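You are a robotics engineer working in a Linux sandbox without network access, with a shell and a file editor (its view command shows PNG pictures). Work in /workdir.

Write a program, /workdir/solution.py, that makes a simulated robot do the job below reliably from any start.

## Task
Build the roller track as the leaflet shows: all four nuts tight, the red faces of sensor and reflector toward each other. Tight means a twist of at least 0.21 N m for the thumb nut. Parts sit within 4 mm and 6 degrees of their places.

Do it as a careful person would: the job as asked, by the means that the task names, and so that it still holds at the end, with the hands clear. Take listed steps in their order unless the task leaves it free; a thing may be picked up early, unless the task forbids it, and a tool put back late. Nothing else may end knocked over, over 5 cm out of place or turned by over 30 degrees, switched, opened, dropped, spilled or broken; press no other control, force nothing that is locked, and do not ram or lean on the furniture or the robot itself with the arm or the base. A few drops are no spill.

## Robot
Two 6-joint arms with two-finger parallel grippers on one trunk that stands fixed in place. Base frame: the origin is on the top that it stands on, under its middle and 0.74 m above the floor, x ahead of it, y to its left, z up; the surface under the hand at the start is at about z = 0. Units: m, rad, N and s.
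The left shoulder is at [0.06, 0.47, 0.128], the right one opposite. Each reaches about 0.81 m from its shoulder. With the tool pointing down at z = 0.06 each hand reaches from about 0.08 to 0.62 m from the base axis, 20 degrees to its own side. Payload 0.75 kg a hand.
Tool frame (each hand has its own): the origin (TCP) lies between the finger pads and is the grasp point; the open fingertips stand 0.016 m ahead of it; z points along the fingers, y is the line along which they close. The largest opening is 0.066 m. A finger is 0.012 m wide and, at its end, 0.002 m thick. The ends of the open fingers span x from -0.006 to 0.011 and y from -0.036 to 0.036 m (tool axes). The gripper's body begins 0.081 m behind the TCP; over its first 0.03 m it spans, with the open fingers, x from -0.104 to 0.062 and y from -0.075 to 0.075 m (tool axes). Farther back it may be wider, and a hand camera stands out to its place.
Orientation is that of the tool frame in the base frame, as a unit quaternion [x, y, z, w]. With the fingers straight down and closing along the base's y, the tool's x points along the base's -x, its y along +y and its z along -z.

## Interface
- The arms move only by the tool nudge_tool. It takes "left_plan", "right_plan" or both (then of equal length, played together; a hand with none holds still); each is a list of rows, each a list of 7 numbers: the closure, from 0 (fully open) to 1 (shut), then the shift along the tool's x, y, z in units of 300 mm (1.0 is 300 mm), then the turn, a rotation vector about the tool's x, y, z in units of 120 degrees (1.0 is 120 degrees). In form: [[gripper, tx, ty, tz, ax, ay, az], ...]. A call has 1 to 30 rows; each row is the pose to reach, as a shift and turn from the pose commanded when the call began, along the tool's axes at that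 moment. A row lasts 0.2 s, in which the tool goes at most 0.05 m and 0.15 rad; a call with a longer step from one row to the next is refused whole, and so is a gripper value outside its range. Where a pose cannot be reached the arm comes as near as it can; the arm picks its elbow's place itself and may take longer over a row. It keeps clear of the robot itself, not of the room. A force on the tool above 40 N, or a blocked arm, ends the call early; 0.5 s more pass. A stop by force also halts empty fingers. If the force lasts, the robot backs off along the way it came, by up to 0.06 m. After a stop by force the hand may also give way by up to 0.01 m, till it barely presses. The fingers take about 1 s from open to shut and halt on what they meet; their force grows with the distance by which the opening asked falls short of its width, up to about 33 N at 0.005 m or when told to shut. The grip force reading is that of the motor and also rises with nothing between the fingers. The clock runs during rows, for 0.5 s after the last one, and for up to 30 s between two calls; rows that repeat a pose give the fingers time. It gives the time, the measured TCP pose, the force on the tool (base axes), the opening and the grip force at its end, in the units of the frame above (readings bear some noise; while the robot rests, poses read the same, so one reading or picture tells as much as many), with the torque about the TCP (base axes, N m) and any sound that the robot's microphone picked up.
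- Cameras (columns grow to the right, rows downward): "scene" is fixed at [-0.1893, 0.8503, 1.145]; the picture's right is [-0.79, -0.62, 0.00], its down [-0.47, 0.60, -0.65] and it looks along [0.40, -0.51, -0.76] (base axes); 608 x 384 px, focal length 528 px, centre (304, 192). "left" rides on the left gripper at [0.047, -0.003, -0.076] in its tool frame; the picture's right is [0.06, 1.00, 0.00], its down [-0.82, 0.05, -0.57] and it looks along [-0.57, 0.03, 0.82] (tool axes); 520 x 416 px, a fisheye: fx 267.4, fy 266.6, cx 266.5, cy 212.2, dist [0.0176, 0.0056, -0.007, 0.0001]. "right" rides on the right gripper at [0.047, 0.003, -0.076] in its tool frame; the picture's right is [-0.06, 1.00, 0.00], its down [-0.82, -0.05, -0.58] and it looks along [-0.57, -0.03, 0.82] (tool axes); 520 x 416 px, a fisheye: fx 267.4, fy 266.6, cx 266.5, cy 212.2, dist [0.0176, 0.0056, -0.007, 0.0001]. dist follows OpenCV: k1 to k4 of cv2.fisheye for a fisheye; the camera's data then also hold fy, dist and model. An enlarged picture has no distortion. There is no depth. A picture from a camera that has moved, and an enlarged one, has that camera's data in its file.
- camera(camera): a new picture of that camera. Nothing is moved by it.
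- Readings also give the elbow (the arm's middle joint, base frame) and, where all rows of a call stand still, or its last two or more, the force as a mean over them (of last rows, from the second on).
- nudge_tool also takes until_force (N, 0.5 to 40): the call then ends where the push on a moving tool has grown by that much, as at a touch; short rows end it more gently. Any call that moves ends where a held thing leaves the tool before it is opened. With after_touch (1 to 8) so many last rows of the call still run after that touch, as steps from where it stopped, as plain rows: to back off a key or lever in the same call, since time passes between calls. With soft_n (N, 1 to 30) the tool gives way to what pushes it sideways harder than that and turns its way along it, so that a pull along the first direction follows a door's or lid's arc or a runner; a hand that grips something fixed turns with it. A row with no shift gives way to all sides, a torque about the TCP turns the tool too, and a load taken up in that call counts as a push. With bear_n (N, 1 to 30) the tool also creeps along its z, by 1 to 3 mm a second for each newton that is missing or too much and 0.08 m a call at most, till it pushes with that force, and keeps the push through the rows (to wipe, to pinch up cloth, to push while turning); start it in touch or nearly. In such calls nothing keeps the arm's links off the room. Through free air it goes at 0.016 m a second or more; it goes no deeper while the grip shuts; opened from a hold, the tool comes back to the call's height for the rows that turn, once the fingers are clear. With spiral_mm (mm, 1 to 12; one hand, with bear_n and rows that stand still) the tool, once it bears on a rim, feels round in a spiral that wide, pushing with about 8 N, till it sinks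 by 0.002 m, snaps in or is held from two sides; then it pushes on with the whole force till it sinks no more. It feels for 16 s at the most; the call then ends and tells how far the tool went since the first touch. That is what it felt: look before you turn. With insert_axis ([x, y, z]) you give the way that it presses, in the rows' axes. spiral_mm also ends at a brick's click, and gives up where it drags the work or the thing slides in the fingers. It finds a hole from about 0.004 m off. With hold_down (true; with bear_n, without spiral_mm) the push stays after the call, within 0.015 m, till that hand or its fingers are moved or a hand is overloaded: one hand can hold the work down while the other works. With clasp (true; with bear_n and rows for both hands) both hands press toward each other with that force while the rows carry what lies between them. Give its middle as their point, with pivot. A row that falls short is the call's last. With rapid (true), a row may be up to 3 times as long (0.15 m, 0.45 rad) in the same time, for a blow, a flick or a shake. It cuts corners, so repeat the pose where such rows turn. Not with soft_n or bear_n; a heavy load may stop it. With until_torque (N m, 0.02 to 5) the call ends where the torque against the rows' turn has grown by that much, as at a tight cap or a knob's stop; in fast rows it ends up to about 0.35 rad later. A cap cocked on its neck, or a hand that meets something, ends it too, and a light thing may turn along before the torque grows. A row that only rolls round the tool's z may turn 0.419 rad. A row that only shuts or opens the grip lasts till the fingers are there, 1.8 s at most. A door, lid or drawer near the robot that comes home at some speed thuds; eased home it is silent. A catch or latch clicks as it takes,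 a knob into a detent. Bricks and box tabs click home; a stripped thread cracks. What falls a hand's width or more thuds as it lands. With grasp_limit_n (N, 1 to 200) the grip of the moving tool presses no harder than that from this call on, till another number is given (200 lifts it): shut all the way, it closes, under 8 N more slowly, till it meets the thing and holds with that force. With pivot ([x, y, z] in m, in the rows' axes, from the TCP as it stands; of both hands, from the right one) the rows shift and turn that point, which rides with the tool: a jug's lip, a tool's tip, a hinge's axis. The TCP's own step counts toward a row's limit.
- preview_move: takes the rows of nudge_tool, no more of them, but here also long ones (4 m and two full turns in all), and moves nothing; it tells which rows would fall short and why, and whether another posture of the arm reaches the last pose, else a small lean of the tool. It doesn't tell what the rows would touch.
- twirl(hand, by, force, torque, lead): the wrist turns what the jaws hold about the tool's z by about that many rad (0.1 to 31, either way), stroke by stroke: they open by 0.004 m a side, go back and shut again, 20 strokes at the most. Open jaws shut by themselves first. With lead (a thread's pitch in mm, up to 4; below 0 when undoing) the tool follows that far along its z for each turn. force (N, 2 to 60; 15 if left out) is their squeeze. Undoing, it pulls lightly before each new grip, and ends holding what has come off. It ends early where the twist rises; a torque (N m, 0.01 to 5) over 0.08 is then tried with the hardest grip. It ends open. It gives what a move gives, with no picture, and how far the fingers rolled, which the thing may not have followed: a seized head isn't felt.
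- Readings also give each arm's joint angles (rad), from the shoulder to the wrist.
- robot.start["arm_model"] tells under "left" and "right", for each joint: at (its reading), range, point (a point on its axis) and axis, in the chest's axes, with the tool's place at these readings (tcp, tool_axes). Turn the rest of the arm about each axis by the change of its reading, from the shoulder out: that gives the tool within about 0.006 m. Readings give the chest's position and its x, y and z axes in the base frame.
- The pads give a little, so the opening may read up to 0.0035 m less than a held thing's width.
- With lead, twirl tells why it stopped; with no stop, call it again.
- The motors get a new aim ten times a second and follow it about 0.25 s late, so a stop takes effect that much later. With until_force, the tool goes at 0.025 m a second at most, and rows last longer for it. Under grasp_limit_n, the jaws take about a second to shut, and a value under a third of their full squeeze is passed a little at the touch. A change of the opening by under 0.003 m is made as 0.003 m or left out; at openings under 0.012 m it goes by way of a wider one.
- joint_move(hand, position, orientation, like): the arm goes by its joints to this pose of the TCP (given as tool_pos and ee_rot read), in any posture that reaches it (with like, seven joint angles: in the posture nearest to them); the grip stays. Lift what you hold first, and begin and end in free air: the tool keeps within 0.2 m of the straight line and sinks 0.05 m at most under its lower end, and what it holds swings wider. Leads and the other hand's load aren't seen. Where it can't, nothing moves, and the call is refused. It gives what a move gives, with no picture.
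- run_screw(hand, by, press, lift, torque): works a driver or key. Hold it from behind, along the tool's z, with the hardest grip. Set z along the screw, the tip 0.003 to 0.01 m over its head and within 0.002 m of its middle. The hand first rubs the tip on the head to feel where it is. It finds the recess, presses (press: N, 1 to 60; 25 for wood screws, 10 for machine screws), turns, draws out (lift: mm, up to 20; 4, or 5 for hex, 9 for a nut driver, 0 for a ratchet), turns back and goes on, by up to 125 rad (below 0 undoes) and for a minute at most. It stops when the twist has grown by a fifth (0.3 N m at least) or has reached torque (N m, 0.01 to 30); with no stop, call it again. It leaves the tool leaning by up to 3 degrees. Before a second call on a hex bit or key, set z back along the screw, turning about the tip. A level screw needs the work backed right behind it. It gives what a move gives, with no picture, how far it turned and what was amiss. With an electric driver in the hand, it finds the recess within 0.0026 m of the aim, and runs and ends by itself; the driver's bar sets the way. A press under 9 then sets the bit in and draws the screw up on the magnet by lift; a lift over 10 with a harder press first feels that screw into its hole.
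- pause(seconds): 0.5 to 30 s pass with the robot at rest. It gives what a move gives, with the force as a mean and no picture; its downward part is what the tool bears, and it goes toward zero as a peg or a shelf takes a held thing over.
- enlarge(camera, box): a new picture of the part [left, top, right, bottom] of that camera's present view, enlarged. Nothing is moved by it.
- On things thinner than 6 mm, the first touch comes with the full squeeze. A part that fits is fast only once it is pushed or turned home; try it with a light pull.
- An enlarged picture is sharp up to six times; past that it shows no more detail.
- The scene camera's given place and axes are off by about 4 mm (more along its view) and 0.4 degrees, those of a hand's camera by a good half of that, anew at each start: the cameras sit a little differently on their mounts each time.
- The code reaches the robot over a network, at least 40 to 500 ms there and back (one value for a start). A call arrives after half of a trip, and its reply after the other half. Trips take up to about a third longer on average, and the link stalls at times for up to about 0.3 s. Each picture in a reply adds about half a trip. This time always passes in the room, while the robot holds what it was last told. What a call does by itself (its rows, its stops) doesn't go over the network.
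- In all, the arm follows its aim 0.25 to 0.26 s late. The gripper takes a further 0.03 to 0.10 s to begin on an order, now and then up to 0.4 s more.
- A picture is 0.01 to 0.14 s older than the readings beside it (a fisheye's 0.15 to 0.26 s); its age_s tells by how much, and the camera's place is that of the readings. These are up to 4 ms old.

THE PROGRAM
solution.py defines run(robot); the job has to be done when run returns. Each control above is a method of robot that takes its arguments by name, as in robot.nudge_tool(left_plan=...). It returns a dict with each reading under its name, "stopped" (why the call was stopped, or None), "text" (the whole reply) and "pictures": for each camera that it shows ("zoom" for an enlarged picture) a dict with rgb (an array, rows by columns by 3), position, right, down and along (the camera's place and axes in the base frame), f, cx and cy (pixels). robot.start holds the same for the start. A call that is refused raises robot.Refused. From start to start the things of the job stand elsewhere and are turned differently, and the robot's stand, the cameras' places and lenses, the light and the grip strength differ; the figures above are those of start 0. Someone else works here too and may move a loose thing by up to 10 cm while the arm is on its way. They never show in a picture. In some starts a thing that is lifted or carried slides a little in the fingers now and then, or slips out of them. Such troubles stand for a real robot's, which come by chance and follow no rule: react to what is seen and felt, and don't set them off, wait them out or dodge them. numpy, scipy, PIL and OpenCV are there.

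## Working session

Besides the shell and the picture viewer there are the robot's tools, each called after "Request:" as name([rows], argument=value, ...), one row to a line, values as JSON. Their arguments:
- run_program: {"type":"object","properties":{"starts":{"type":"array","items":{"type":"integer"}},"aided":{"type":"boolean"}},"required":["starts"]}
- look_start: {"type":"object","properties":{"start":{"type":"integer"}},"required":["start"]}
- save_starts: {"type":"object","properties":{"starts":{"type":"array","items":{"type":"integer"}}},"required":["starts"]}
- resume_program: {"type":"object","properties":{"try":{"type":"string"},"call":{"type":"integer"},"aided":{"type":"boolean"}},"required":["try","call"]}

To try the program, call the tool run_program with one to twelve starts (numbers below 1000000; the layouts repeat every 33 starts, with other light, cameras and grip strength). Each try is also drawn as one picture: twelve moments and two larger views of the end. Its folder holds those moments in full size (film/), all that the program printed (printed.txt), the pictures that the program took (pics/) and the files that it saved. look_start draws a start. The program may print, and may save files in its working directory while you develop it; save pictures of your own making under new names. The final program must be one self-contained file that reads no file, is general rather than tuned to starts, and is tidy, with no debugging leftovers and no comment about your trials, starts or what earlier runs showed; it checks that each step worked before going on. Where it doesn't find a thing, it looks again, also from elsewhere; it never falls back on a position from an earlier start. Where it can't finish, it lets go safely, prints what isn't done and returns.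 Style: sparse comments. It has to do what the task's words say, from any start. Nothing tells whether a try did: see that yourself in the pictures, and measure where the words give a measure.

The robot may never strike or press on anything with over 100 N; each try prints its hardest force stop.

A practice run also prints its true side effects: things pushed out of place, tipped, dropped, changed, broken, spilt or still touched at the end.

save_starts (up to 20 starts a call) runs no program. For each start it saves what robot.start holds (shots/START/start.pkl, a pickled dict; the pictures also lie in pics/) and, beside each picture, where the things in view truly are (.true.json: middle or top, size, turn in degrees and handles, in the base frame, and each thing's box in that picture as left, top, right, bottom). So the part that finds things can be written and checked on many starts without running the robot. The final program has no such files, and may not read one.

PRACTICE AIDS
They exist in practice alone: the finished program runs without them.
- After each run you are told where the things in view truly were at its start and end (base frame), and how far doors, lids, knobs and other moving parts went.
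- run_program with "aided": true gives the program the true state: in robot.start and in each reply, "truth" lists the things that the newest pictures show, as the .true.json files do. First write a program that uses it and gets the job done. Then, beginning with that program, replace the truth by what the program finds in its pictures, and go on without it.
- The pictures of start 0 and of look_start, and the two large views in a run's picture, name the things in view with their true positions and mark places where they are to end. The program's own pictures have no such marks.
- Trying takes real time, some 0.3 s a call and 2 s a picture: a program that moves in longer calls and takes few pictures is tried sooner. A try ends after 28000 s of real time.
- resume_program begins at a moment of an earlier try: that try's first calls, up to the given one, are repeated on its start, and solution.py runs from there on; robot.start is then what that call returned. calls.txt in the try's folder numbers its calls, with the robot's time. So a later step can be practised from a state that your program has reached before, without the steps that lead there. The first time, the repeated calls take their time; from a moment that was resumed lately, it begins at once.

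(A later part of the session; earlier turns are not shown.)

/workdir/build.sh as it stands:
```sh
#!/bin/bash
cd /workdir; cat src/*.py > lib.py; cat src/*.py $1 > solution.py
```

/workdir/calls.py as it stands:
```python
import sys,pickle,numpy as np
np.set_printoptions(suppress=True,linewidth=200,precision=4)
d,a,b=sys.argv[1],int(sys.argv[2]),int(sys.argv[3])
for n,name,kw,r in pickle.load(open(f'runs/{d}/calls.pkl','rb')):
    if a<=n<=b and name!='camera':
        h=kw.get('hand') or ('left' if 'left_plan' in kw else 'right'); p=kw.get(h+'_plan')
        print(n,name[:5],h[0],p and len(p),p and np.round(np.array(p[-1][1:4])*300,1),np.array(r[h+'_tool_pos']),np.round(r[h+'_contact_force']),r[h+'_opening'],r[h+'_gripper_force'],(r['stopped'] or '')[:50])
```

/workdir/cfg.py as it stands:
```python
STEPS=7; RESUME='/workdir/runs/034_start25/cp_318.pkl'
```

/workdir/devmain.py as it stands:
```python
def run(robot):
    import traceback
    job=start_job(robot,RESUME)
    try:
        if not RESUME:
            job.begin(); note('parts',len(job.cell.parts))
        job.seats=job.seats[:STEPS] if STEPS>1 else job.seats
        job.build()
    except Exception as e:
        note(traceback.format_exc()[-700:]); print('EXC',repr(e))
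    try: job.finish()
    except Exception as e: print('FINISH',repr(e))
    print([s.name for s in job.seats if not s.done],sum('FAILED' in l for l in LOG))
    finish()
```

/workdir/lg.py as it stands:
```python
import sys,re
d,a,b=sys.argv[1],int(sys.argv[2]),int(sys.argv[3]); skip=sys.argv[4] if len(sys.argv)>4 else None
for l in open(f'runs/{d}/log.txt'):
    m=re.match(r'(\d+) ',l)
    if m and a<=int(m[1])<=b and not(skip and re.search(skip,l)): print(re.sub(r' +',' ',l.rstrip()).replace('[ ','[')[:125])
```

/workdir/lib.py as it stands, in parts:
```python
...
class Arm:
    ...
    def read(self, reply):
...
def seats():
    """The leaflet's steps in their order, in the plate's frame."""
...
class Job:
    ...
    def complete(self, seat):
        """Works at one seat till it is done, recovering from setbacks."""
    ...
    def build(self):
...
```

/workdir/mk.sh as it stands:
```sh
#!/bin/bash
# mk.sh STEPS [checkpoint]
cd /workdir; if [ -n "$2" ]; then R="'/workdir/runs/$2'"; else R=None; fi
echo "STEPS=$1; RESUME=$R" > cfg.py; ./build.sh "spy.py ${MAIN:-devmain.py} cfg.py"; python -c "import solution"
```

Request:
resume_program(try="034_start25", call=318)

```text
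start 25: the program ran to its end; ended at 612 s after 29 calls; force stops 0; side effects: none; picture: runs/035_start25/film.png
truly, at the start (base frame, m): slotted rail middle [0.386, 0.154, 0.02], turned -2.0 degrees; guide strip middle [0.38, 0.249, 0.008], turned 0.0 degrees; slotted rail middle [0.373, 0.2, 0.02], turned 2.0 degrees; guide strip middle [0.624, 0.282, 0.008], turned -74.0 degrees; plain roller middle [0.185, -0.245, 0.014], turned 46.0 degrees; plain roller middle [0.333, -0.524, 0.024], turned -90.0 degrees; plain roller middle [0.392, -0.061, 0.026], turned -161.0 degrees; brake roller middle [0.333, -0.38, 0.024], turned -90.0 degrees; plain roller middle [0.333, -0.428, 0.024], turned -90.0 degrees; light sensor middle [0.399, 0.303, 0.038], turned 175.0 degrees; reflector middle [0.541, 0.349, 0.038], turned -122.0 degrees; end stop middle [0.172, 0.283, 0.031], turned 140.0 degrees; thumb nut middle [0.582, -0.577, 0.009], turned -143.0 degrees; thumb nut middle [0.545, -0.43, 0.009], turned -96.0 degrees; thumb nut middle [0.484, -0.491, 0.009], turned -108.0 degrees; thumb nut middle [0.35, -0.598, 0.009], turned -178.0 degrees
truly, at the end (base frame, m): slotted rail middle [0.438, -0.052, 0.032], turned -90.0 degrees; guide strip middle [0.38, 0.249, 0.008], turned 0.0 degrees; slotted rail middle [0.262, -0.052, 0.032], turned 90.0 degrees; guide strip middle [0.624, 0.282, 0.008], turned -74.0 degrees; plain roller middle [0.349, -0.052, 0.042], turned -90.0 degrees; plain roller middle [0.349, -0.004, 0.042], turned -90.0 degrees; plain roller middle [0.349, 0.044, 0.042], turned -90.0 degrees; brake roller middle [0.349, -0.1, 0.042], turned -90.0 degrees; plain roller middle [0.35, -0.148, 0.042], turned -90.0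 degrees; light sensor middle [0.399, 0.303, 0.038], turned 175.0 degrees; reflector middle [0.541, 0.349, 0.038], turned -122.0 degrees; end stop middle [0.172, 0.283, 0.031], turned 140.0 degrees; thumb nut middle [0.582, -0.577, 0.009], turned -143.0 degrees; thumb nut middle [0.545, -0.43, 0.009], turned -96.0 degrees; thumb nut middle [0.484, -0.491, 0.009], turned -108.0 degrees; thumb nut middle [0.35, -0.598, 0.009], turned -178.0 degrees
[] 0
calls 347 pics 8 t 611.6 real 383 cpu 15
```

```bash
cd /workdir && ./mk.sh 9 034_start6/cp_357.pkl
```

```text
(no output)
```

Request:
resume_program(try="034_start6", call=357)

```text
start 6: the program ran to its end; ended at 584 s after 1 calls; force stops 0; side effects: none; picture: runs/036_start6/film.png
truly, at the start (base frame, m): slotted rail middle [0.354, 0.154, 0.02], turned 0.0 degrees; guide strip middle [0.402, 0.242, 0.008], turned 1.0 degrees; slotted rail middle [0.444, 0.203, 0.02], turned -179.0 degrees; guide strip middle [0.372, 0.287, 0.008], turned -1.0 degrees; plain roller middle [0.3, -0.452, 0.024], turned -93.0 degrees; plain roller middle [0.232, -0.615, 0.014], turned 82.0 degrees; plain roller middle [0.595, -0.376, 0.014], turned -87.0 degrees; brake roller middle [0.305, -0.356, 0.024], turned -93.0 degrees; plain roller middle [0.302, -0.404, 0.024], turned -93.0 degrees; light sensor middle [0.497, 0.369, 0.038], turned -102.0 degrees; reflector middle [0.403, 0.379, 0.038], turned -139.0 degrees; end stop middle [0.316, 0.357, 0.031], turned 71.0 degrees; thumb nut middle [0.607, -0.469, 0.009], turned -127.0 degrees; thumb nut middle [0.477, -0.222, 0.009], turned -97.0 degrees; thumb nut middle [0.507, -0.441, 0.009], turned -5.0 degrees; roller cradle middle [0.302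, -0.404, 0.014], turned -93.0 degrees
truly, at the end (base frame, m): slotted rail middle [0.262, -0.052, 0.032], turned -90.0 degrees; guide strip middle [0.402, 0.242, 0.008], turned 1.0 degrees; slotted rail middle [0.438, -0.052, 0.032], turned 90.0 degrees; guide strip middle [0.438, -0.053, 0.06], turned 90.0 degrees; plain roller middle [0.349, -0.004, 0.042], turned -90.0 degrees; plain roller middle [0.349, 0.045, 0.042], turned 90.0 degrees; plain roller middle [0.349, -0.148, 0.042], turned -90.0 degrees; brake roller middle [0.35, -0.1, 0.042], turned 90.0 degrees; plain roller middle [0.35, -0.052, 0.042], turned -90.0 degrees; light sensor middle [0.497, 0.369, 0.038], turned -102.0 degrees; reflector middle [0.403, 0.379, 0.038], turned -139.0 degrees; end stop middle [0.316, 0.357, 0.031], turned 71.0 degrees; thumb nut middle [0.607, -0.469, 0.009], turned -127.0 degrees; thumb nut middle [0.477, -0.222, 0.009], turned -97.0 degrees; thumb nut middle [0.529, -0.507, 0.009], turned 78.0 degrees; thumb nut middle [0.507, -0.441, 0.009], turned -5.0 degrees
EXC IndexError('list index out of range')
['near strip'] 0
calls 358 pics 0 t 584.0 real 375 cpu 1
```

```bash
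cd /workdir && python lg.py 036_start6 350 500 'plate|in hand|level|above'; ls runs/034_start19/cp_10* runs/034_start19/cp_9*; ./mk.sh 1 034_start19/cp_1056.pkl
```

```text
357 call last):
runs/034_start19/cp_1010.pkl
runs/034_start19/cp_1036.pkl
runs/034_start19/cp_1056.pkl
runs/034_start19/cp_1092.pkl
runs/034_start19/cp_925.pkl
runs/034_start19/cp_939.pkl
runs/034_start19/cp_953.pkl
runs/034_start19/cp_969.pkl
runs/034_start19/cp_991.pkl
```

```bash
cd /workdir && cat runs/036_start6/log.txt
```

```text
357  call last):
  File "solution.py", line 2342, in run
    job.build()
    ~~~~~~~~~^^
  File "solution.py", line 2228, in build
    self.complete(seat)
    ~~~~~~~~~~~~~^^^^^^
  File "solution.py", line 2207, in complete
    self.step(seat)
    ~~~~~~~~~^^^^^^
  File "solution.py", line 2165, in step
    move = planner.clearing() or planner.next_move([part for part in parts if not part.lie], seat)
           ~~~~~~~~~~~~~~~~^^
  File "solution.py", line 1541, in clearing
    later = gap > 0 and next(self.takes(part, self.arms, self.cell.before(seats[-1], self.seats)), None)
                                                                          ~~~~~^^^^
IndexError: list index out of range
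```

```bash
cd /workdir && python - <<'E'
s=open('devmain.py').read()
s=s.replace('''        job.seats=job.seats[:STEPS] if STEPS>1 else job.seats
        job.build()
''','''        if STEPS>1:
            for seat in job.seats[:STEPS]: job.complete(seat)
        else: job.build()
''')
open('devmain.py','w').write(s)
E
./mk.sh 9 034_start6/cp_357.pkl
```

```text
(no output)
```

Request:
resume_program(try="034_start6", call=357)

```text
start 6: the program ran to its end; ended at 692 s after 76 calls; force stops 0; side effects: none; picture: runs/037_start6/film.png
truly, at the start (base frame, m): slotted rail middle [0.354, 0.154, 0.02], turned 0.0 degrees; guide strip middle [0.402, 0.242, 0.008], turned 1.0 degrees; slotted rail middle [0.444, 0.203, 0.02], turned -179.0 degrees; guide strip middle [0.372, 0.287, 0.008], turned -1.0 degrees; plain roller middle [0.3, -0.452, 0.024], turned -93.0 degrees; plain roller middle [0.232, -0.615, 0.014], turned 82.0 degrees; plain roller middle [0.595, -0.376, 0.014], turned -87.0 degrees; brake roller middle [0.305, -0.356, 0.024], turned -93.0 degrees; plain roller middle [0.302, -0.404, 0.024], turned -93.0 degrees; light sensor middle [0.497, 0.369, 0.038], turned -102.0 degrees; reflector middle [0.403, 0.379, 0.038], turned -139.0 degrees; end stop middle [0.316, 0.357, 0.031], turned 71.0 degrees; thumb nut middle [0.607, -0.469, 0.009], turned -127.0 degrees; thumb nut middle [0.477, -0.222, 0.009], turned -97.0 degrees; thumb nut middle [0.507, -0.441, 0.009], turned -5.0 degrees; roller cradle middle [0.302, -0.404, 0.014], turned -93.0 degrees
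truly, at the end (base frame, m): slotted rail middle [0.262, -0.052, 0.032], turned -90.0 degrees; guide strip middle [0.262, -0.053, 0.06], turned -90.0 degrees; slotted rail middle [0.438, -0.052, 0.032], turned 90.0 degrees; guide strip middle [0.438, -0.053, 0.06], turned 90.0 degrees; plain roller middle [0.349, -0.004, 0.042], turned -90.0 degrees; plain roller middle [0.349, 0.045, 0.042], turned 90.0 degrees; plain roller middle [0.349, -0.148, 0.042], turned -90.0 degrees; brake roller middle [0.35, -0.1, 0.042], turned 90.0 degrees; plain roller middle [0.35, -0.052, 0.042], turned -90.0 degrees; light sensor middle [0.497, 0.369, 0.038], turned -102.0 degrees; reflector middle [0.403, 0.379, 0.038], turned -139.0 degrees; end stop middle [0.316, 0.357, 0.031], turned 71.0 degrees; thumb nut middle [0.607, -0.469, 0.009], turned -127.0 degrees; thumb nut middle [0.529, -0.507, 0.009], turned 78.0 degrees; thumb nut middle [0.507, -0.441, 0.009], turned -5.0 degrees; lip balm tub middle [0.284, 0.478, 0.042], turned -99.0 degrees
['nut 1', 'nut 2', 'nut 3', 'nut 4', 'end stop', 'sensor', 'reflector'] 2
calls 433 pics 22 t 691.9 real 111 cpu 16
```

```bash
cd /workdir && python lg.py 037_start6 350 500 'plate|in hand|level|above'; ./mk.sh 1 034_start19/cp_1056.pkl
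```

```text
357 == left strip -> near strip 0.8 tilt 8
359 refine strip 172 0.99 0.99 [-0.5 0.9 -0.1 0.5 -0.5 -3.2]
362 refine strip 123 0.79 0.79 [0. -1.8 -0.3 -0.3 -0.3 -3.7]
362 moved along
362 FAILED the strip is not where it should be
370 candidates strip 1:0.89(0.486,0.243) 0:0.77(0.486,0.244)
374 candidates strip 1:0.90(0.485,0.241) 0:0.78(0.485,0.241)
374 found strip 1 [0.485 0.241 0.008] 0.9
374 == stand up left strip 1 [0.022 -0. 0.021] [-0.03 0. 0.02] [0.18 -0. ]
376 refine strip 152 0.61 0.61 [0.1 -0.1 0.7 0.3 0.3 -1.9]
379 refine strip 117 0.94 0.94 [-0.1 -1.1 5.2 1.4 0.7 0.6]
379 joint [-0.6 0.2 3. 1.7 0.9 1. ] 7.5
382 grip [1.8 -0.4 2.3 -2.6 -4.3 2.2] [1.6 0. 2.4 -3.9 -5.3 0.5] 0.0173
385 FAILED the strip lies on another side than it seemed
385 == left strip -> near strip 0.8 tilt 8
387 refine strip 166 0.88 0.88 [1.2 -0.1 -2.3 0.1 -0.4 1.3]
390 refine strip 123 1.0 1.0 [-0.3 0. -3.8 0.2 -0. 0.2]
390 joint [0.2 -0.1 -0.9 0.1 1.5 -0.5] 0.6
393 grip [0.6 1.5 0.4 3. -2.2 -6.6] [1. 1.2 0.5 5.8 -1.1 -6.9] 0.0173
428 settle [100.1 0.3 -1. -99.9 -0.1 -0.4] [-0.8 4.2 3.8]
432 confirm strip 123 0.93 0.93 False [0.1 0. -0.7 0. -0. 0.4]
```

Request:
resume_program(try="034_start19", call=1056)

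```text
start 19: the program ran to its end; ended at 2653 s after 147 calls; force stops 0; side effects: none; picture: runs/038_start19/film.png
truly, at the start (base frame, m): slotted rail middle [0.352, 0.135, 0.02], turned 1.0 degrees; guide strip middle [0.418, 0.388, 0.008], turned 1.0 degrees; slotted rail middle [0.162, 0.245, 0.02], turned -27.0 degrees; guide strip middle [0.585, 0.314, 0.008], turned 170.0 degrees; plain roller middle [0.294, -0.461, 0.024], turned -92.0 degrees; plain roller middle [0.292, -0.509, 0.024], turned -92.0 degrees; plain roller middle [0.342, -0.184, 0.026], turned -126.0 degrees; brake roller middle [0.345, -0.616, 0.014], turned -122.0 degrees; plain roller middle [0.296, -0.413, 0.024], turned -92.0 degrees; light sensor middle [0.42, 0.203, 0.038], turned 81.0 degrees; reflector middle [0.641, 0.192, 0.038], turned 41.0 degrees; end stop middle [0.371, 0.295, 0.031], turned -112.0 degrees; thumb nut middle [0.439, -0.42, 0.009], turned 149.0 degrees; thumb nut middle [0.492, -0.616, 0.009], turned 137.0 degrees; thumb nut middle [0.66, -0.378, 0.009], turned -31.0 degrees; leaflet middle [0.611, -0.087, 0.133], turned -88.0 degrees
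truly, at the end (base frame, m): slotted rail middle [0.438, -0.053, 0.032], turned -90.0 degrees; guide strip middle [0.262, -0.053, 0.06], turned -90.0 degrees; slotted rail middle [0.262, -0.052, 0.032], turned -90.0 degrees; guide strip middle [0.438, -0.052, 0.06], turned 90.0 degrees; plain roller middle [0.349, -0.149, 0.042], turned 90.0 degrees; plain roller middle [0.35, -0.004, 0.042], turned -90.0 degrees; plain roller middle [0.35, 0.043, 0.042], turned -90.0 degrees; brake roller middle [0.35, -0.101, 0.042], turned 90.0 degrees; plain roller middle [0.348, -0.053, 0.042], turned 90.0 degrees; light sensor middle [0.438, -0.23, 0.05], turned -91.0 degrees; reflector middle [0.262, -0.231, 0.05], turned -90.0 degrees; end stop middle [0.351, -0.259, 0.043], turned 90.0 degrees; thumb nut middle [0.438, 0.073, 0.077], turned 102.0 degrees; thumb nut middle [0.438, -0.177, 0.077], turned -160.0 degrees; thumb nut middle [0.262, -0.177, 0.077], turned -168.0 degrees; thumb nut middle [0.262, 0.073, 0.077], turned -79.0 degrees
[] 0
calls 1203 pics 30 t 2652.8 real 2195 cpu 16
```

```bash
cd /workdir && python lg.py 038_start19 1050 1500 'plate|in hand|refine'; python calls.py 038_start19 20 40 | cut -c1-150
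```

```text
1056 screw left tilt 7 span 2.8
1064 pull [0. 41. 46.]
1064 stroke 0.02 0.41 0.03 [10.5 -11.9 9.5] [-0. -0.6 4.5]
1066 turned 36.135329728033106
1069 screw right tilt 0 span 2.8
1078 pull [0. 29. 38. 47.]
1078 stroke 0.06 0.38 0.0298 [0.7 -1. 5.8] [-1. -0.5 7.7]
1080 turned 37.19959672399642
1083 screw left tilt 0 span 2.8
1095 pull [0. 21. 10. 19. 34. 43. 38.]
1095 stroke 0.18 0.38 0.0298 [2.3 -6.9 7.2] [0.6 -0.3 7.9]
1097 turned 36.43187640036146
1100 screw right tilt 0 span 2.8
1108 pull [0. 36. 41.]
1108 stroke 0.04 0.36 0.0304 [-1.1 -1.1 3. ] [0.5 0.3 5.1]
1110 turned 37.90979449566935
1113 == right sensor -> sensor 0.0 tilt 0
1120 grip [-0.5 1.8 -0.7 -6.5 -4.1 -4. ] [-0.5 1.7 -0.6 -5.5 -6.8 -2.9] 0.021
1130 above [-1. 0.1 2. -1. 0.1 2.1]
1132 level 0.007 [-0.2 -0.8 5.7 -0.2 -0.8 5.7] [4.3 2.9 15.7]
1138 above [0. 0.2 2.5 0. 0.3 2.5]
1140 level 0.007 [-0.4 0.1 -0.1 -0.4 0.2 0.2] [3.3 1.4 5. ]
1142 level 0.08 [-0.2 0. 1.9 -0.2 0.1 1.9] [4.4 1.8 10. ]
1146 confirm sensor 103 0.64 0.64 False [0.4 0.5 -0.1 0.1 0.2 0.2]
1148 face sensor 0 0.75
1148 == left reflector -> [0.177 -0. ] 6.0 tilt 35
1156 grip [-1.4 -0.2 -1.2 -2.2 -0.8 2.6] [-0.4 -0.4 0. -1.1 1.5 2.2] 0.0329
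1167 == right reflector -> reflector 0.0 tilt 0
1175 grip [1. 0.8 0.7 -0.5 -7.5 1.5] [1. 0.9 0.8 -1.3 -7.7 1.5] 0.0208
1185 above [0. -0.6 3.3 0. -0.6 3.3]
1187 level 0.007 [-0.8 -0.2 1. -0.8 -0.1 1. ] [2.1 1.8 5. ]
1189 level 0.08 [-0.9 -0.4 2.4 -0.9 -0.4 2.4] [1. 2.4 16.2]
1193 confirm reflector 87 0.9 0.91 False [-0.4 -0. 0.1 -0.5 0.2 0.9]
1196 face reflector 0 0.75
1198 confirm end stop 134 0.65 0.65 False [0.3 0.1 0.4 0.3 -0.2 -0. ]
1200 confirm sensor 87 0.64 0.64 False [-0.3 -1.2 0.1 0.3 -0.1 0.9]
1202 face sensor 0 0.75
```

```bash
cd /workdir && ./mk.sh 1 && cp solution.py sol_039.py
```

```text
(no output)
```

Request:
run_program(starts=[33,34,35,36,37,38,41,42,44,45,46,47])

```text
start 33: the program ran to its end; ended at 2376 s after 1086 calls; force stops 0; side effects: none; picture: runs/039_start33/film.png
truly, at the start (base frame, m): slotted rail middle [0.329, 0.251, 0.02], turned 0.0 degrees; guide strip middle [0.36, 0.35, 0.008], turned 2.0 degrees; slotted rail middle [0.344, 0.287, 0.02], turned 1.0 degrees; guide strip middle [0.323, 0.411, 0.008], turned 6.0 degrees; plain roller middle [0.26, -0.35, 0.024], turned -96.0 degrees; plain roller middle [0.377, -0.509, 0.014], turned 81.0 degrees; plain roller middle [0.105, 0.031, 0.014], turned 171.0 degrees; brake roller middle [0.271, -0.254, 0.024], turned -96.0 degrees; plain roller middle [0.266, -0.302, 0.024], turned -96.0 degrees; light sensor middle [0.492, 0.506, 0.038], turned 142.0 degrees; reflector middle [0.491, 0.145, 0.038], turned 67.0 degrees; end stop middle [0.316, 0.468, 0.031], turned 98.0 degrees; thumb nut middle [0.441, -0.339, 0.009], turned -122.0 degrees; thumb nut middle [0.437, -0.201, 0.009], turned 154.0 degrees; thumb nut middle [0.481, -0.417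, 0.009], turned 19.0 degrees; thumb nut middle [0.562, -0.423, 0.009], turned -162.0 degrees
truly, at the end (base frame, m): slotted rail middle [0.438, 0.047, 0.032], turned 90.0 degrees; guide strip middle [0.438, 0.047, 0.06], turned 90.0 degrees; slotted rail middle [0.262, 0.047, 0.032], turned -90.0 degrees; guide strip middle [0.262, 0.048, 0.06], turned -90.0 degrees; plain roller middle [0.35, 0.095, 0.042], turned 90.0 degrees; plain roller middle [0.348, 0.047, 0.042], turned 90.0 degrees; plain roller middle [0.35, 0.144, 0.042], turned 90.0 degrees; brake roller middle [0.348, -0.001, 0.042], turned 90.0 degrees; plain roller middle [0.348, -0.049, 0.042], turned 90.0 degrees; light sensor middle [0.438, -0.13, 0.05], turned -90.0 degrees; reflector middle [0.262, -0.13, 0.05], turned -90.0 degrees; end stop middle [0.35, -0.159, 0.043], turned 90.0 degrees; thumb nut middle [0.438, 0.173, 0.077], turned 165.0 degrees; thumb nut middle [0.262, -0.077, 0.077], turned 103.0 degrees; thumb nut middle [0.262, 0.173, 0.077], turned -74.0 degrees; thumb nut middle [0.438, -0.077, 0.077], turned -48.0 degrees
[] 0
calls 1086 pics 212 t 2375.6 real 2426 cpu 216

start 34: the program ran to its end; ended at 2619 s after 1317 calls; force stops 0; side effects: none; picture: runs/039_start34/film.png
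truly, at the start (base frame, m): slotted rail middle [0.271, 0.139, 0.02], turned -2.0 degrees; guide strip middle [0.351, 0.253, 0.008], turned -2.0 degrees; slotted rail middle [0.363, 0.202, 0.02], turned 5.0 degrees; guide strip middle [0.331, 0.301, 0.008], turned 1.0 degrees; plain roller middle [0.296, -0.468, 0.024], turned -78.0 degrees; plain roller middle [0.271, -0.642, 0.014], turned 111.0 degrees; plain roller middle [0.266, -0.327, 0.024], turned -78.0 degrees; brake roller middle [0.276, -0.374, 0.024], turned -78.0 degrees; plain roller middle [0.35, -0.14, 0.026], turned -12.0 degrees; light sensor middle [0.505, 0.376, 0.038], turned 34.0 degrees; reflector middle [0.554, 0.199, 0.038], turned 177.0 degrees; end stop middle [0.316, 0.366, 0.031], turned -89.0 degrees; thumb nut middle [0.451, -0.597, 0.009], turned -157.0 degrees; thumb nut middle [0.441, -0.299, 0.009], turned -15.0 degrees; thumb nut middle [0.544, -0.455, 0.009], turned -90.0 degrees; thumb nut middle [0.491, -0.399, 0.009], turned -32.0 degrees
truly, at the end (base frame, m): slotted rail middle [0.438, -0.053, 0.032], turned -90.0 degrees; guide strip middle [0.438, -0.053, 0.06], turned -90.0 degrees; slotted rail middle [0.262, -0.052, 0.032], turned 90.0 degrees; guide strip middle [0.262, -0.053, 0.06], turned 90.0 degrees; plain roller middle [0.349, -0.004, 0.042], turned -90.0 degrees; plain roller middle [0.349, -0.148, 0.042], turned -90.0 degrees; plain roller middle [0.35, -0.052, 0.042], turned -90.0 degrees; brake roller middle [0.348, -0.101, 0.042], turned -90.0 degrees; plain roller middle [0.349, 0.044, 0.042], turned 90.0 degrees; light sensor middle [0.438, -0.23, 0.05], turned -90.0 degrees; reflector middle [0.262, -0.23, 0.05], turned -89.0 degrees; end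 stop middle [0.35, -0.259, 0.043], turned -90.0 degrees; thumb nut middle [0.262, -0.177, 0.077], turned -165.0 degrees; thumb nut middle [0.262, 0.073, 0.077], turned 136.0 degrees; thumb nut middle [0.438, 0.073, 0.077], turned -81.0 degrees; thumb nut middle [0.438, -0.177, 0.077], turned -102.0 degrees
[] 0
calls 1317 pics 226 t 2618.7 real 2598 cpu 183

start 35: the program ran to its end; ended at 2786 s after 1209 calls; force stops 0; side effects: none; picture: runs/039_start35/film.png
truly, at the start (base frame, m): slotted rail middle [0.387, 0.307, 0.02], turned 1.0 degrees; guide strip middle [0.359, 0.39, 0.008], turned 1.0 degrees; slotted rail middle [0.418, 0.349, 0.02], turned 0.0 degrees; guide strip middle [0.347, 0.446, 0.008], turned -5.0 degrees; plain roller middle [0.371, 0.037, 0.026], turned -48.0 degrees; plain roller middle [0.297, -0.393, 0.024], turned -98.0 degrees; plain roller middle [0.237, -0.118, 0.025], turned -69.0 degrees; brake roller middle [0.316, -0.251, 0.024], turned -98.0 degrees; plain roller middle [0.31, -0.298, 0.024], turned -98.0 degrees; light sensor middle [0.324, 0.509, 0.038], turned 146.0 degrees; reflector middle [0.619, 0.411, 0.038], turned 106.0 degrees; end stop middle [0.376, 0.562, 0.031], turned 92.0 degrees; thumb nut middle [0.526, -0.409, 0.009], turned -160.0 degrees; thumb nut middle [0.609, -0.251, 0.009], turned -8.0 degrees; thumb nut middle [0.475, -0.22, 0.009], turned -11.0 degrees; thumb nut middle [0.552, -0.311, 0.009], turned 107.0 degrees
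truly, at the end (base frame, m): slotted rail middle [0.438, 0.097, 0.032], turned -90.0 degrees; guide strip middle [0.438, 0.097, 0.06], turned 90.0 degrees; slotted rail middle [0.262, 0.097, 0.032], turned -90.0 degrees; guide strip middle [0.262, 0.097, 0.06], turned 90.0 degrees; plain roller middle [0.349, 0.146, 0.042], turned 90.0 degrees; plain roller middle [0.35, 0.002, 0.042], turned -90.0 degrees; plain roller middle [0.35, 0.193, 0.042], turned -90.0 degrees; brake roller middle [0.349, 0.05, 0.042], turned 90.0 degrees; plain roller middle [0.351, 0.097, 0.042], turned 90.0 degrees; light sensor middle [0.438, -0.08, 0.05], turned -90.0 degrees; reflector middle [0.262, -0.08, 0.05], turned -90.0 degrees; end stop middle [0.35, -0.109, 0.043], turned 90.0 degrees; thumb nut middle [0.438, -0.027, 0.077], turned -113.0 degrees; thumb nut middle [0.262, -0.027, 0.077], turned 16.0 degrees; thumb nut middle [0.438, 0.223, 0.077], turned -74.0 degrees; thumb nut middle [0.262, 0.223, 0.077], turned 30.0 degrees
[] 1
calls 1209 pics 236 t 2785.6 real 2704 cpu 205

start 36: the program ran to its end; ended at 2873 s after 1402 calls; force stops 6, the hardest at 40 N; side effects: none; picture: runs/039_start36/film.png
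truly, at the start (base frame, m): slotted rail middle [0.22, -0.011, 0.02], turned 94.0 degrees; guide strip middle [0.38, 0.249, 0.008], turned 0.0 degrees; slotted rail middle [0.38, 0.197, 0.02], turned 0.0 degrees; guide strip middle [0.38, 0.301, 0.008], turned 0.0 degrees; plain roller middle [0.351, -0.343, 0.02], turned -52.0 degrees; plain roller middle [0.299, -0.593, 0.017], turned -32.0 degrees; plain roller middle [0.339, -0.156, 0.026], turned -39.0 degrees; brake roller middle [0.542, -0.522, 0.014], turned -172.0 degrees; plain roller middle [0.333, -0.428, 0.024], turned -90.0 degrees; light sensor middle [0.471, 0.16, 0.038], turned -18.0 degrees; reflector middle [0.37, 0.339, 0.038], turned 178.0 degrees; end stop middle [0.559, 0.429, 0.031], turned 61.0 degrees; thumb nut middle [0.477, -0.027, 0.009], turned 25.0 degrees; thumb nut middle [0.479, -0.331, 0.009], turned -15.0 degrees; thumb nut middle [0.478, -0.19, 0.009], turned 53.0 degrees; thumb nut middle [0.537, -0.334, 0.009], turned -66.0 degrees
truly, at the end (base frame, m): slotted rail middle [0.262, -0.053, 0.032], turned 90.0 degrees; guide strip middle [0.262, -0.052, 0.06], turned 90.0 degrees; slotted rail middle [0.438, -0.053, 0.032], turned -90.0 degrees; guide strip middle [0.438, -0.052, 0.06], turned 90.0 degrees; plain roller middle [0.348, -0.053, 0.042], turned -90.0 degrees; plain roller middle [0.348, -0.005, 0.042], turned -90.0 degrees; plain roller middle [0.349, 0.043, 0.042], turned 90.0 degrees; brake roller middle [0.349, -0.101, 0.042], turned 90.0 degrees; plain roller middle [0.35, -0.148, 0.042], turned -90.0 degrees; light sensor middle [0.438, -0.23, 0.05], turned -90.0 degrees; reflector middle [0.262, -0.23, 0.05], turned -90.0 degrees; end stop middle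 [0.35, -0.259, 0.043], turned -90.0 degrees; thumb nut middle [0.438, 0.073, 0.077], turned -17.0 degrees; thumb nut middle [0.438, -0.178, 0.077], turned 135.0 degrees; thumb nut middle [0.262, -0.178, 0.077], turned -46.0 degrees; thumb nut middle [0.262, 0.072, 0.077], turned -110.0 degrees
[] 3
calls 1402 pics 243 t 2872.4 real 2804 cpu 224

start 37: the program ran to its end; ended at 2578 s after 1145 calls; force stops 0; side effects: none; picture: runs/039_start37/film.png
truly, at the start (base frame, m): slotted rail middle [0.255, 0.174, 0.02], turned -4.0 degrees; guide strip middle [0.209, 0.274, 0.008], turned -8.0 degrees; slotted rail middle [0.505, 0.455, 0.02], turned 3.0 degrees; guide strip middle [0.519, 0.311, 0.008], turned -11.0 degrees; plain roller middle [0.339, -0.054, 0.026], turned -114.0 degrees; plain roller middle [0.298, -0.46, 0.024], turned -90.0 degrees; plain roller middle [0.199, 0.007, 0.026], turned -9.0 degrees; brake roller middle [0.299, -0.316, 0.024], turned -90.0 degrees; plain roller middle [0.58, -0.518, 0.014], turned -21.0 degrees; light sensor middle [0.282, 0.373, 0.038], turned 9.0 degrees; reflector middle [0.489, 0.23, 0.038], turned 153.0 degrees; end stop middle [0.53, 0.395, 0.031], turned 71.0 degrees; thumb nut middle [0.528, -0.319, 0.009], turned -94.0 degrees; thumb nut middle [0.397, -0.577, 0.009], turned 142.0 degrees; thumb nut middle [0.315, -0.58, 0.009], turned 27.0 degrees; thumb nut middle [0.48, -0.406, 0.009], turned 53.0 degrees
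truly, at the end (base frame, m): slotted rail middle [0.388, -0.003, 0.032], turned -90.0 degrees; guide strip middle [0.388, -0.003, 0.06], turned -90.0 degrees; slotted rail middle [0.212, -0.003, 0.032], turned 90.0 degrees; guide strip middle [0.212, -0.002, 0.06], turned -90.0 degrees; plain roller middle [0.301, 0.094, 0.042], turned 90.0 degrees; plain roller middle [0.299, -0.002, 0.042], turned -90.0 degrees; plain roller middle [0.299, 0.046, 0.042], turned 90.0 degrees; brake roller middle [0.3, -0.05, 0.042], turned -90.0 degrees; plain roller middle [0.3, -0.099, 0.042], turned -90.0 degrees; light sensor middle [0.388, -0.18, 0.05], turned -90.0 degrees; reflector middle [0.212, -0.181, 0.05], turned -90.0 degrees; end stop middle [0.3, -0.209, 0.043], turned -90.0 degrees; thumb nut middle [0.212, -0.127, 0.077], turned 137.0 degrees; thumb nut middle [0.212, 0.123, 0.077], turned 45.0 degrees; thumb nut middle [0.388, -0.127, 0.077], turned 18.0 degrees; thumb nut middle [0.388, 0.123, 0.077], turned -16.0 degrees
[] 0
calls 1145 pics 220 t 2578.0 real 2574 cpu 190

start 38: the program ran to its end; ended at 2325 s after 1114 calls; force stops 0; side effects: none; picture: runs/039_start38/film.png
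truly, at the start (base frame, m): slotted rail middle [0.357, 0.042, 0.02], turned 4.0 degrees; guide strip middle [0.36, 0.179, 0.008], turned -178.0 degrees; slotted rail middle [0.393, 0.102, 0.02], turned -2.0 degrees; guide strip middle [0.197, 0.273, 0.008], turned -11.0 degrees; plain roller middle [0.308, -0.558, 0.024], turned -97.0 degrees; plain roller middle [0.309, -0.712, 0.014], turned 66.0 degrees; plain roller middle [0.275, -0.128, 0.026], turned 123.0 degrees; brake roller middle [0.319, -0.463, 0.024], turned -97.0 degrees; plain roller middle [0.367, -0.266, 0.026], turned 103.0 degrees; light sensor middle [0.38, 0.272, 0.038], turned -107.0 degrees; reflector middle [0.657, 0.197, 0.038], turned 87.0 degrees; end stop middle [0.479, 0.275, 0.031], turned 141.0 degrees; thumb nut middle [0.524, -0.469, 0.009], turned -173.0 degrees; thumb nut middle [0.486, -0.615, 0.009], turned 125.0 degrees; thumb nut middle [0.585, -0.474, 0.009], turned 60.0 degrees; roller cradle middle [0.313, -0.511, 0.014], turned -97.0 degrees
truly, at the end (base frame, m): slotted rail middle [0.438, -0.152, 0.032], turned 90.0 degrees; guide strip middle [0.262, -0.152, 0.06], turned 90.0 degrees; slotted rail middle [0.262, -0.152, 0.032], turned -90.0 degrees; guide strip middle [0.439, -0.152, 0.06], turned -90.0 degrees; plain roller middle [0.349, -0.056, 0.042], turned -90.0 degrees; plain roller middle [0.351, -0.103, 0.042], turned -90.0 degrees; plain roller middle [0.348, -0.152, 0.042], turned 90.0 degrees; brake roller middle [0.349, -0.2, 0.042], turned 90.0 degrees; plain roller middle [0.35, -0.248, 0.042], turned -90.0 degrees; light sensor middle [0.438, -0.33, 0.05], turned -90.0 degrees; reflector middle [0.263, -0.33, 0.05], turned -90.0 degrees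; end stop middle [0.35, -0.359, 0.043], turned 90.0 degrees; thumb nut middle [0.438, -0.027, 0.077], turned -175.0 degrees; thumb nut middle [0.438, -0.277, 0.077], turned 102.0 degrees; thumb nut middle [0.262, -0.027, 0.077], turned -45.0 degrees; thumb nut middle [0.262, -0.277, 0.077], turned 88.0 degrees
[] 0
calls 1114 pics 218 t 2324.7 real 2395 cpu 194

start 41: the program ran to its end; ended at 2295 s after 1072 calls; force stops 0; side effects: none; picture: runs/039_start41/film.png
truly, at the start (base frame, m): slotted rail middle [0.403, 0.252, 0.02], turned 178.0 degrees; guide strip middle [0.403, 0.358, 0.008], turned -1.0 degrees; slotted rail middle [0.372, 0.303, 0.02], turned 0.0 degrees; guide strip middle [0.382, 0.413, 0.008], turned 4.0 degrees; plain roller middle [0.305, -0.364, 0.024], turned -94.0 degrees; plain roller middle [0.302, -0.411, 0.024], turned -94.0 degrees; plain roller middle [0.331, -0.047, 0.026], turned 167.0 degrees; brake roller middle [0.334, -0.23, 0.02], turned 124.0 degrees; plain roller middle [0.328, -0.52, 0.014], turned -128.0 degrees; light sensor middle [0.492, 0.47, 0.038], turned 133.0 degrees; reflector middle [0.505, 0.546, 0.038], turned -76.0 degrees; end stop middle [0.223, 0.472, 0.031], turned -78.0 degrees; thumb nut middle [0.538, -0.268, 0.009], turned -65.0 degrees; thumb nut middle [0.634, -0.268, 0.009], turned -71.0 degrees; thumb nut middle [0.464, -0.267, 0.009], turned -20.0 degrees; thumb nut middle [0.471, -0.441, 0.009], turned -106.0 degrees
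truly, at the end (base frame, m): slotted rail middle [0.438, 0.047, 0.032], turned 90.0 degrees; guide strip middle [0.438, 0.047, 0.06], turned 90.0 degrees; slotted rail middle [0.262, 0.047, 0.032], turned -90.0 degrees; guide strip middle [0.262, 0.047, 0.06], turned -90.0 degrees; plain roller middle [0.349, -0.049, 0.042], turned -90.0 degrees; plain roller middle [0.348, 0.047, 0.042], turned -90.0 degrees; plain roller middle [0.351, 0.143, 0.042], turned 90.0 degrees; brake roller middle [0.349, -0.001, 0.042], turned 90.0 degrees; plain roller middle [0.351, 0.095, 0.042], turned -90.0 degrees; light sensor middle [0.438, -0.131, 0.05], turned -90.0 degrees; reflector middle [0.262, -0.13, 0.05], turned -90.0 degrees; end stop middle [0.35, -0.16, 0.043], turned -90.0 degrees; thumb nut middle [0.262, 0.173, 0.077], turned -137.0 degrees; thumb nut middle [0.262, -0.077, 0.077], turned -107.0 degrees; thumb nut middle [0.438, 0.173, 0.077], turned -77.0 degrees; thumb nut middle [0.438, -0.077, 0.077], turned -51.0 degrees
[] 0
calls 1072 pics 208 t 2294.7 real 2432 cpu 191

start 42: the program ran to its end; ended at 2443 s after 1229 calls; force stops 0; side effects: none; picture: runs/039_start42/film.png
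truly, at the start (base frame, m): slotted rail middle [0.124, -0.219, 0.02], turned 52.0 degrees; guide strip middle [0.326, 0.045, 0.008], turned 3.0 degrees; slotted rail middle [0.412, -0.005, 0.02], turned -2.0 degrees; guide strip middle [0.382, 0.097, 0.008], turned 0.0 degrees; plain roller middle [0.333, -0.676, 0.024], turned -90.0 degrees; plain roller middle [0.333, -0.724, 0.024], turned -90.0 degrees; plain roller middle [0.333, -0.532, 0.024], turned -90.0 degrees; brake roller middle [0.333, -0.58, 0.024], turned -90.0 degrees; plain roller middle [0.373, -0.418, 0.026], turned 146.0 degrees; light sensor middle [0.379, 0.152, 0.038], turned 14.0 degrees; reflector middle [0.698, 0.057, 0.038], turned 49.0 degrees; end stop middle [0.128, 0.159, 0.031], turned -122.0 degrees; thumb nut middle [0.207, -0.398, 0.009], turned -106.0 degrees; thumb nut middle [0.418, -0.809, 0.009], turned 62.0 degrees; thumb nut middle [0.557, -0.705, 0.009], turned -124.0 degrees; thumb nut middle [0.492, -0.604, 0.009], turned -99.0 degrees
truly, at the end (base frame, m): slotted rail middle [0.438, -0.252, 0.032], turned -90.0 degrees; guide strip middle [0.438, -0.252, 0.06], turned -90.0 degrees; slotted rail middle [0.262, -0.252, 0.032], turned 90.0 degrees; guide strip middle [0.262, -0.253, 0.06], turned -90.0 degrees; plain roller middle [0.349, -0.204, 0.042], turned -90.0 degrees; plain roller middle [0.348, -0.156, 0.042], turned -90.0 degrees; plain roller middle [0.348, -0.252, 0.042], turned -90.0 degrees; brake roller middle [0.348, -0.3, 0.042], turned -90.0 degrees; plain roller middle [0.348, -0.349, 0.042], turned -90.0 degrees; light sensor middle [0.439, -0.43, 0.05], turned -90.0 degrees; reflector middle [0.263, -0.431, 0.05], turned -90.0 degrees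; end stop middle [0.351, -0.46, 0.043], turned -90.0 degrees; thumb nut middle [0.262, -0.127, 0.077], turned -76.0 degrees; thumb nut middle [0.262, -0.377, 0.077], turned 43.0 degrees; thumb nut middle [0.438, -0.377, 0.077], turned -111.0 degrees; thumb nut middle [0.438, -0.127, 0.077], turned -79.0 degrees
[] 0
calls 1229 pics 212 t 2443.1 real 2525 cpu 227

start 44: the program ran to its end; ended at 2647 s after 1331 calls; force stops 0; side effects: none; picture: runs/039_start44/film.png
truly, at the start (base frame, m): slotted rail middle [0.337, 0.134, 0.02], turned -12.0 degrees; guide strip middle [0.373, 0.261, 0.008], turned 3.0 degrees; slotted rail middle [0.381, 0.2, 0.02], turned -1.0 degrees; guide strip middle [0.264, 0.342, 0.008], turned -1.0 degrees; plain roller middle [0.206, -0.622, 0.014], turned -101.0 degrees; plain roller middle [0.287, -0.528, 0.024], turned -91.0 degrees; plain roller middle [0.29, -0.336, 0.024], turned -91.0 degrees; brake roller middle [0.289, -0.384, 0.024], turned -91.0 degrees; plain roller middle [0.334, -0.191, 0.026], turned 60.0 degrees; light sensor middle [0.433, 0.411, 0.038], turned 169.0 degrees; reflector middle [0.513, 0.123, 0.038], turned 160.0 degrees; end stop middle [0.573, 0.362, 0.031], turned -31.0 degrees; thumb nut middle [0.602, -0.433, 0.009], turned 159.0 degrees; thumb nut middle [0.498, -0.471, 0.009], turned -179.0 degrees; thumb nut middle [0.454, -0.622, 0.009], turned -146.0 degrees; thumb nut middle [0.562, -0.542, 0.009], turned 6.0 degrees
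truly, at the end (base frame, m): slotted rail middle [0.262, -0.053, 0.032], turned -90.0 degrees; guide strip middle [0.438, -0.053, 0.06], turned 90.0 degrees; slotted rail middle [0.438, -0.053, 0.032], turned -90.0 degrees; guide strip middle [0.262, -0.053, 0.06], turned 90.0 degrees; plain roller middle [0.348, -0.053, 0.042], turned 90.0 degrees; plain roller middle [0.349, -0.004, 0.042], turned -90.0 degrees; plain roller middle [0.35, -0.148, 0.042], turned -90.0 degrees; brake roller middle [0.351, -0.101, 0.042], turned -90.0 degrees; plain roller middle [0.35, 0.044, 0.042], turned 90.0 degrees; light sensor middle [0.438, -0.23, 0.05], turned -90.0 degrees; reflector middle [0.262, -0.231, 0.05], turned -90.0 degrees; end stop middle [0.35, -0.259, 0.043], turned -90.0 degrees; thumb nut middle [0.262, -0.177, 0.077], turned 74.0 degrees; thumb nut middle [0.438, 0.073, 0.077], turned 158.0 degrees; thumb nut middle [0.438, -0.177, 0.077], turned -166.0 degrees; thumb nut middle [0.262, 0.073, 0.077], turned 133.0 degrees
[] 0
calls 1331 pics 238 t 2646.6 real 2686 cpu 198

start 45: the program ran to its end; ended at 2714 s after 1107 calls; force stops 0; side effects: none; picture: runs/039_start45/film.png
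truly, at the start (base frame, m): slotted rail middle [0.32, 0.223, 0.02], turned -5.0 degrees; guide strip middle [0.35, 0.351, 0.008], turned 2.0 degrees; slotted rail middle [0.42, 0.308, 0.02], turned 1.0 degrees; guide strip middle [0.382, 0.399, 0.008], turned -1.0 degrees; plain roller middle [0.344, -0.409, 0.024], turned -90.0 degrees; plain roller middle [0.344, -0.457, 0.024], turned -90.0 degrees; plain roller middle [0.345, -0.265, 0.024], turned -90.0 degrees; brake roller middle [0.344, -0.313, 0.024], turned -90.0 degrees; plain roller middle [0.335, -0.072, 0.026], turned 149.0 degrees; light sensor middle [0.56, 0.382, 0.038], turned 79.0 degrees; reflector middle [0.218, 0.377, 0.038], turned -138.0 degrees; end stop middle [0.382, 0.458, 0.031], turned 74.0 degrees; thumb nut middle [0.473, -0.276, 0.009], turned -178.0 degrees; thumb nut middle [0.594, -0.325, 0.009], turned 118.0 degrees; thumb nut middle [0.535, -0.436, 0.009], turned 73.0 degrees; thumb nut middle [0.203, -0.523, 0.009], turned -110.0 degrees
truly, at the end (base frame, m): slotted rail middle [0.438, 0.047, 0.032], turned -90.0 degrees; guide strip middle [0.438, 0.047, 0.06], turned 90.0 degrees; slotted rail middle [0.262, 0.047, 0.032], turned -90.0 degrees; guide strip middle [0.262, 0.047, 0.06], turned -90.0 degrees; plain roller middle [0.35, -0.048, 0.042], turned -90.0 degrees; plain roller middle [0.35, 0.047, 0.042], turned -90.0 degrees; plain roller middle [0.349, 0.096, 0.042], turned 90.0 degrees; brake roller middle [0.348, -0.001, 0.042], turned -90.0 degrees; plain roller middle [0.351, 0.143, 0.042], turned 90.0 degrees; light sensor middle [0.438, -0.13, 0.05], turned -90.0 degrees; reflector middle [0.262, -0.13, 0.05], turned -90.0 degrees; end stop middle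 [0.35, -0.159, 0.043], turned -90.0 degrees; thumb nut middle [0.438, -0.077, 0.077], turned -97.0 degrees; thumb nut middle [0.262, -0.077, 0.077], turned 75.0 degrees; thumb nut middle [0.438, 0.173, 0.077], turned 132.0 degrees; thumb nut middle [0.262, 0.173, 0.077], turned 163.0 degrees
[] 1
calls 1107 pics 208 t 2713.4 real 2667 cpu 199

start 46: the program ran to its end; ended at 1720 s after 653 calls; force stops 0; side effects: none; picture: runs/039_start46/film.png
truly, at the start (base frame, m): slotted rail middle [0.309, 0.222, 0.02], turned -4.0 degrees; guide strip middle [0.375, 0.354, 0.008], turned -2.0 degrees; slotted rail middle [0.306, 0.298, 0.02], turned -3.0 degrees; guide strip middle [0.651, 0.384, 0.008], turned 106.0 degrees; plain roller middle [0.314, -0.074, 0.026], turned 148.0 degrees; plain roller middle [0.333, -0.435, 0.024], turned -98.0 degrees; plain roller middle [0.359, -0.245, 0.024], turned -98.0 degrees; brake roller middle [0.352, -0.292, 0.024], turned -98.0 degrees; plain roller middle [0.278, -0.531, 0.014], turned 95.0 degrees; light sensor middle [0.425, 0.493, 0.038], turned 75.0 degrees; reflector middle [0.492, 0.16, 0.038], turned -111.0 degrees; end stop middle [0.305, 0.453, 0.031], turned -161.0 degrees; thumb nut middle [0.639, -0.251, 0.009], turned 174.0 degrees; thumb nut middle [0.498, -0.274, 0.009], turned 115.0 degrees; thumb nut middle [0.645, -0.314, 0.009], turned -169.0 degrees; leaflet middle [0.624, 0.01, 0.133], turned -90.0 degrees
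truly, at the end (base frame, m): slotted rail middle [0.262, 0.047, 0.032], turned 90.0 degrees; guide strip middle [0.375, 0.354, 0.008], turned -2.0 degrees; slotted rail middle [0.438, 0.047, 0.032], turned -90.0 degrees; guide strip middle [0.651, 0.384, 0.008], turned 106.0 degrees; plain roller middle [0.351, 0.143, 0.042], turned 90.0 degrees; plain roller middle [0.35, 0.095, 0.042], turned -90.0 degrees; plain roller middle [0.349, 0.047, 0.042], turned 90.0 degrees; brake roller middle [0.349, -0.001, 0.042], turned -90.0 degrees; plain roller middle [0.278, -0.531, 0.014], turned 95.0 degrees; light sensor middle [0.425, 0.493, 0.038], turned 75.0 degrees; reflector middle [0.492, 0.16, 0.038], turned -111.0 degrees; end stop middle [0.305, 0.453, 0.031], turned -161.0 degrees; thumb nut middle [0.639, -0.251, 0.009], turned 174.0 degrees; thumb nut middle [0.498, -0.274, 0.009], turned 115.0 degrees; thumb nut middle [0.645, -0.314, 0.009], turned -169.0 degrees; thumb nut middle [0.53, -0.477, 0.009], turned -71.0 degrees
EXC Failed('a roller was not in sight')
['roller 5', 'far strip', 'near strip', 'nut 1', 'nut 2', 'nut 3', 'nut 4', 'end stop', 'sensor', 'reflector'] 8
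calls 653 pics 255 t 1719.5 real 1795 cpu 303

start 47: the program ran to its end; ended at 2470 s after 1194 calls; force stops 0; side effects: none; picture: runs/039_start47/film.png
truly, at the start (base frame, m): slotted rail middle [0.367, 0.197, 0.02], turned 4.0 degrees; guide strip middle [0.333, 0.302, 0.008], turned -3.0 degrees; slotted rail middle [0.37, 0.249, 0.02], turned 1.0 degrees; guide strip middle [0.318, 0.376, 0.008], turned 4.0 degrees; plain roller middle [0.375, -0.548, 0.014], turned 84.0 degrees; plain roller middle [0.306, -0.459, 0.024], turned -92.0 degrees; plain roller middle [0.355, -0.032, 0.026], turned 144.0 degrees; brake roller middle [0.312, -0.315, 0.024], turned -92.0 degrees; plain roller middle [0.31, -0.363, 0.024], turned -92.0 degrees; light sensor middle [0.658, 0.252, 0.038], turned 174.0 degrees; reflector middle [0.584, 0.281, 0.038], turned -69.0 degrees; end stop middle [0.532, 0.465, 0.031], turned 7.0 degrees; thumb nut middle [0.591, -0.429, 0.009], turned -56.0 degrees; thumb nut middle [0.484, -0.07, 0.009], turned 156.0 degrees; thumb nut middle [0.449, -0.323, 0.009], turned -163.0 degrees; thumb nut middle [0.568, -0.372, 0.009], turned -102.0 degrees
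truly, at the end (base frame, m): slotted rail middle [0.438, -0.003, 0.032], turned -90.0 degrees; guide strip middle [0.438, -0.003, 0.06], turned -90.0 degrees; slotted rail middle [0.262, -0.003, 0.032], turned -90.0 degrees; guide strip middle [0.262, -0.003, 0.06], turned -90.0 degrees; plain roller middle [0.349, -0.002, 0.042], turned 90.0 degrees; plain roller middle [0.349, 0.045, 0.042], turned -90.0 degrees; plain roller middle [0.349, 0.094, 0.042], turned -90.0 degrees; brake roller middle [0.349, -0.051, 0.042], turned 90.0 degrees; plain roller middle [0.349, -0.099, 0.042], turned 90.0 degrees; light sensor middle [0.438, -0.18, 0.05], turned -90.0 degrees; reflector middle [0.262, -0.18, 0.05], turned -90.0 degrees; end stop middle [0.35, -0.209, 0.043], turned -90.0 degrees; thumb nut middle [0.438, -0.127, 0.077], turned -47.0 degrees; thumb nut middle [0.438, 0.123, 0.077], turned 136.0 degrees; thumb nut middle [0.262, 0.123, 0.077], turned 104.0 degrees; thumb nut middle [0.262, -0.127, 0.077], turned -167.0 degrees
[] 0
calls 1194 pics 238 t 2469.6 real 2545 cpu 180
```

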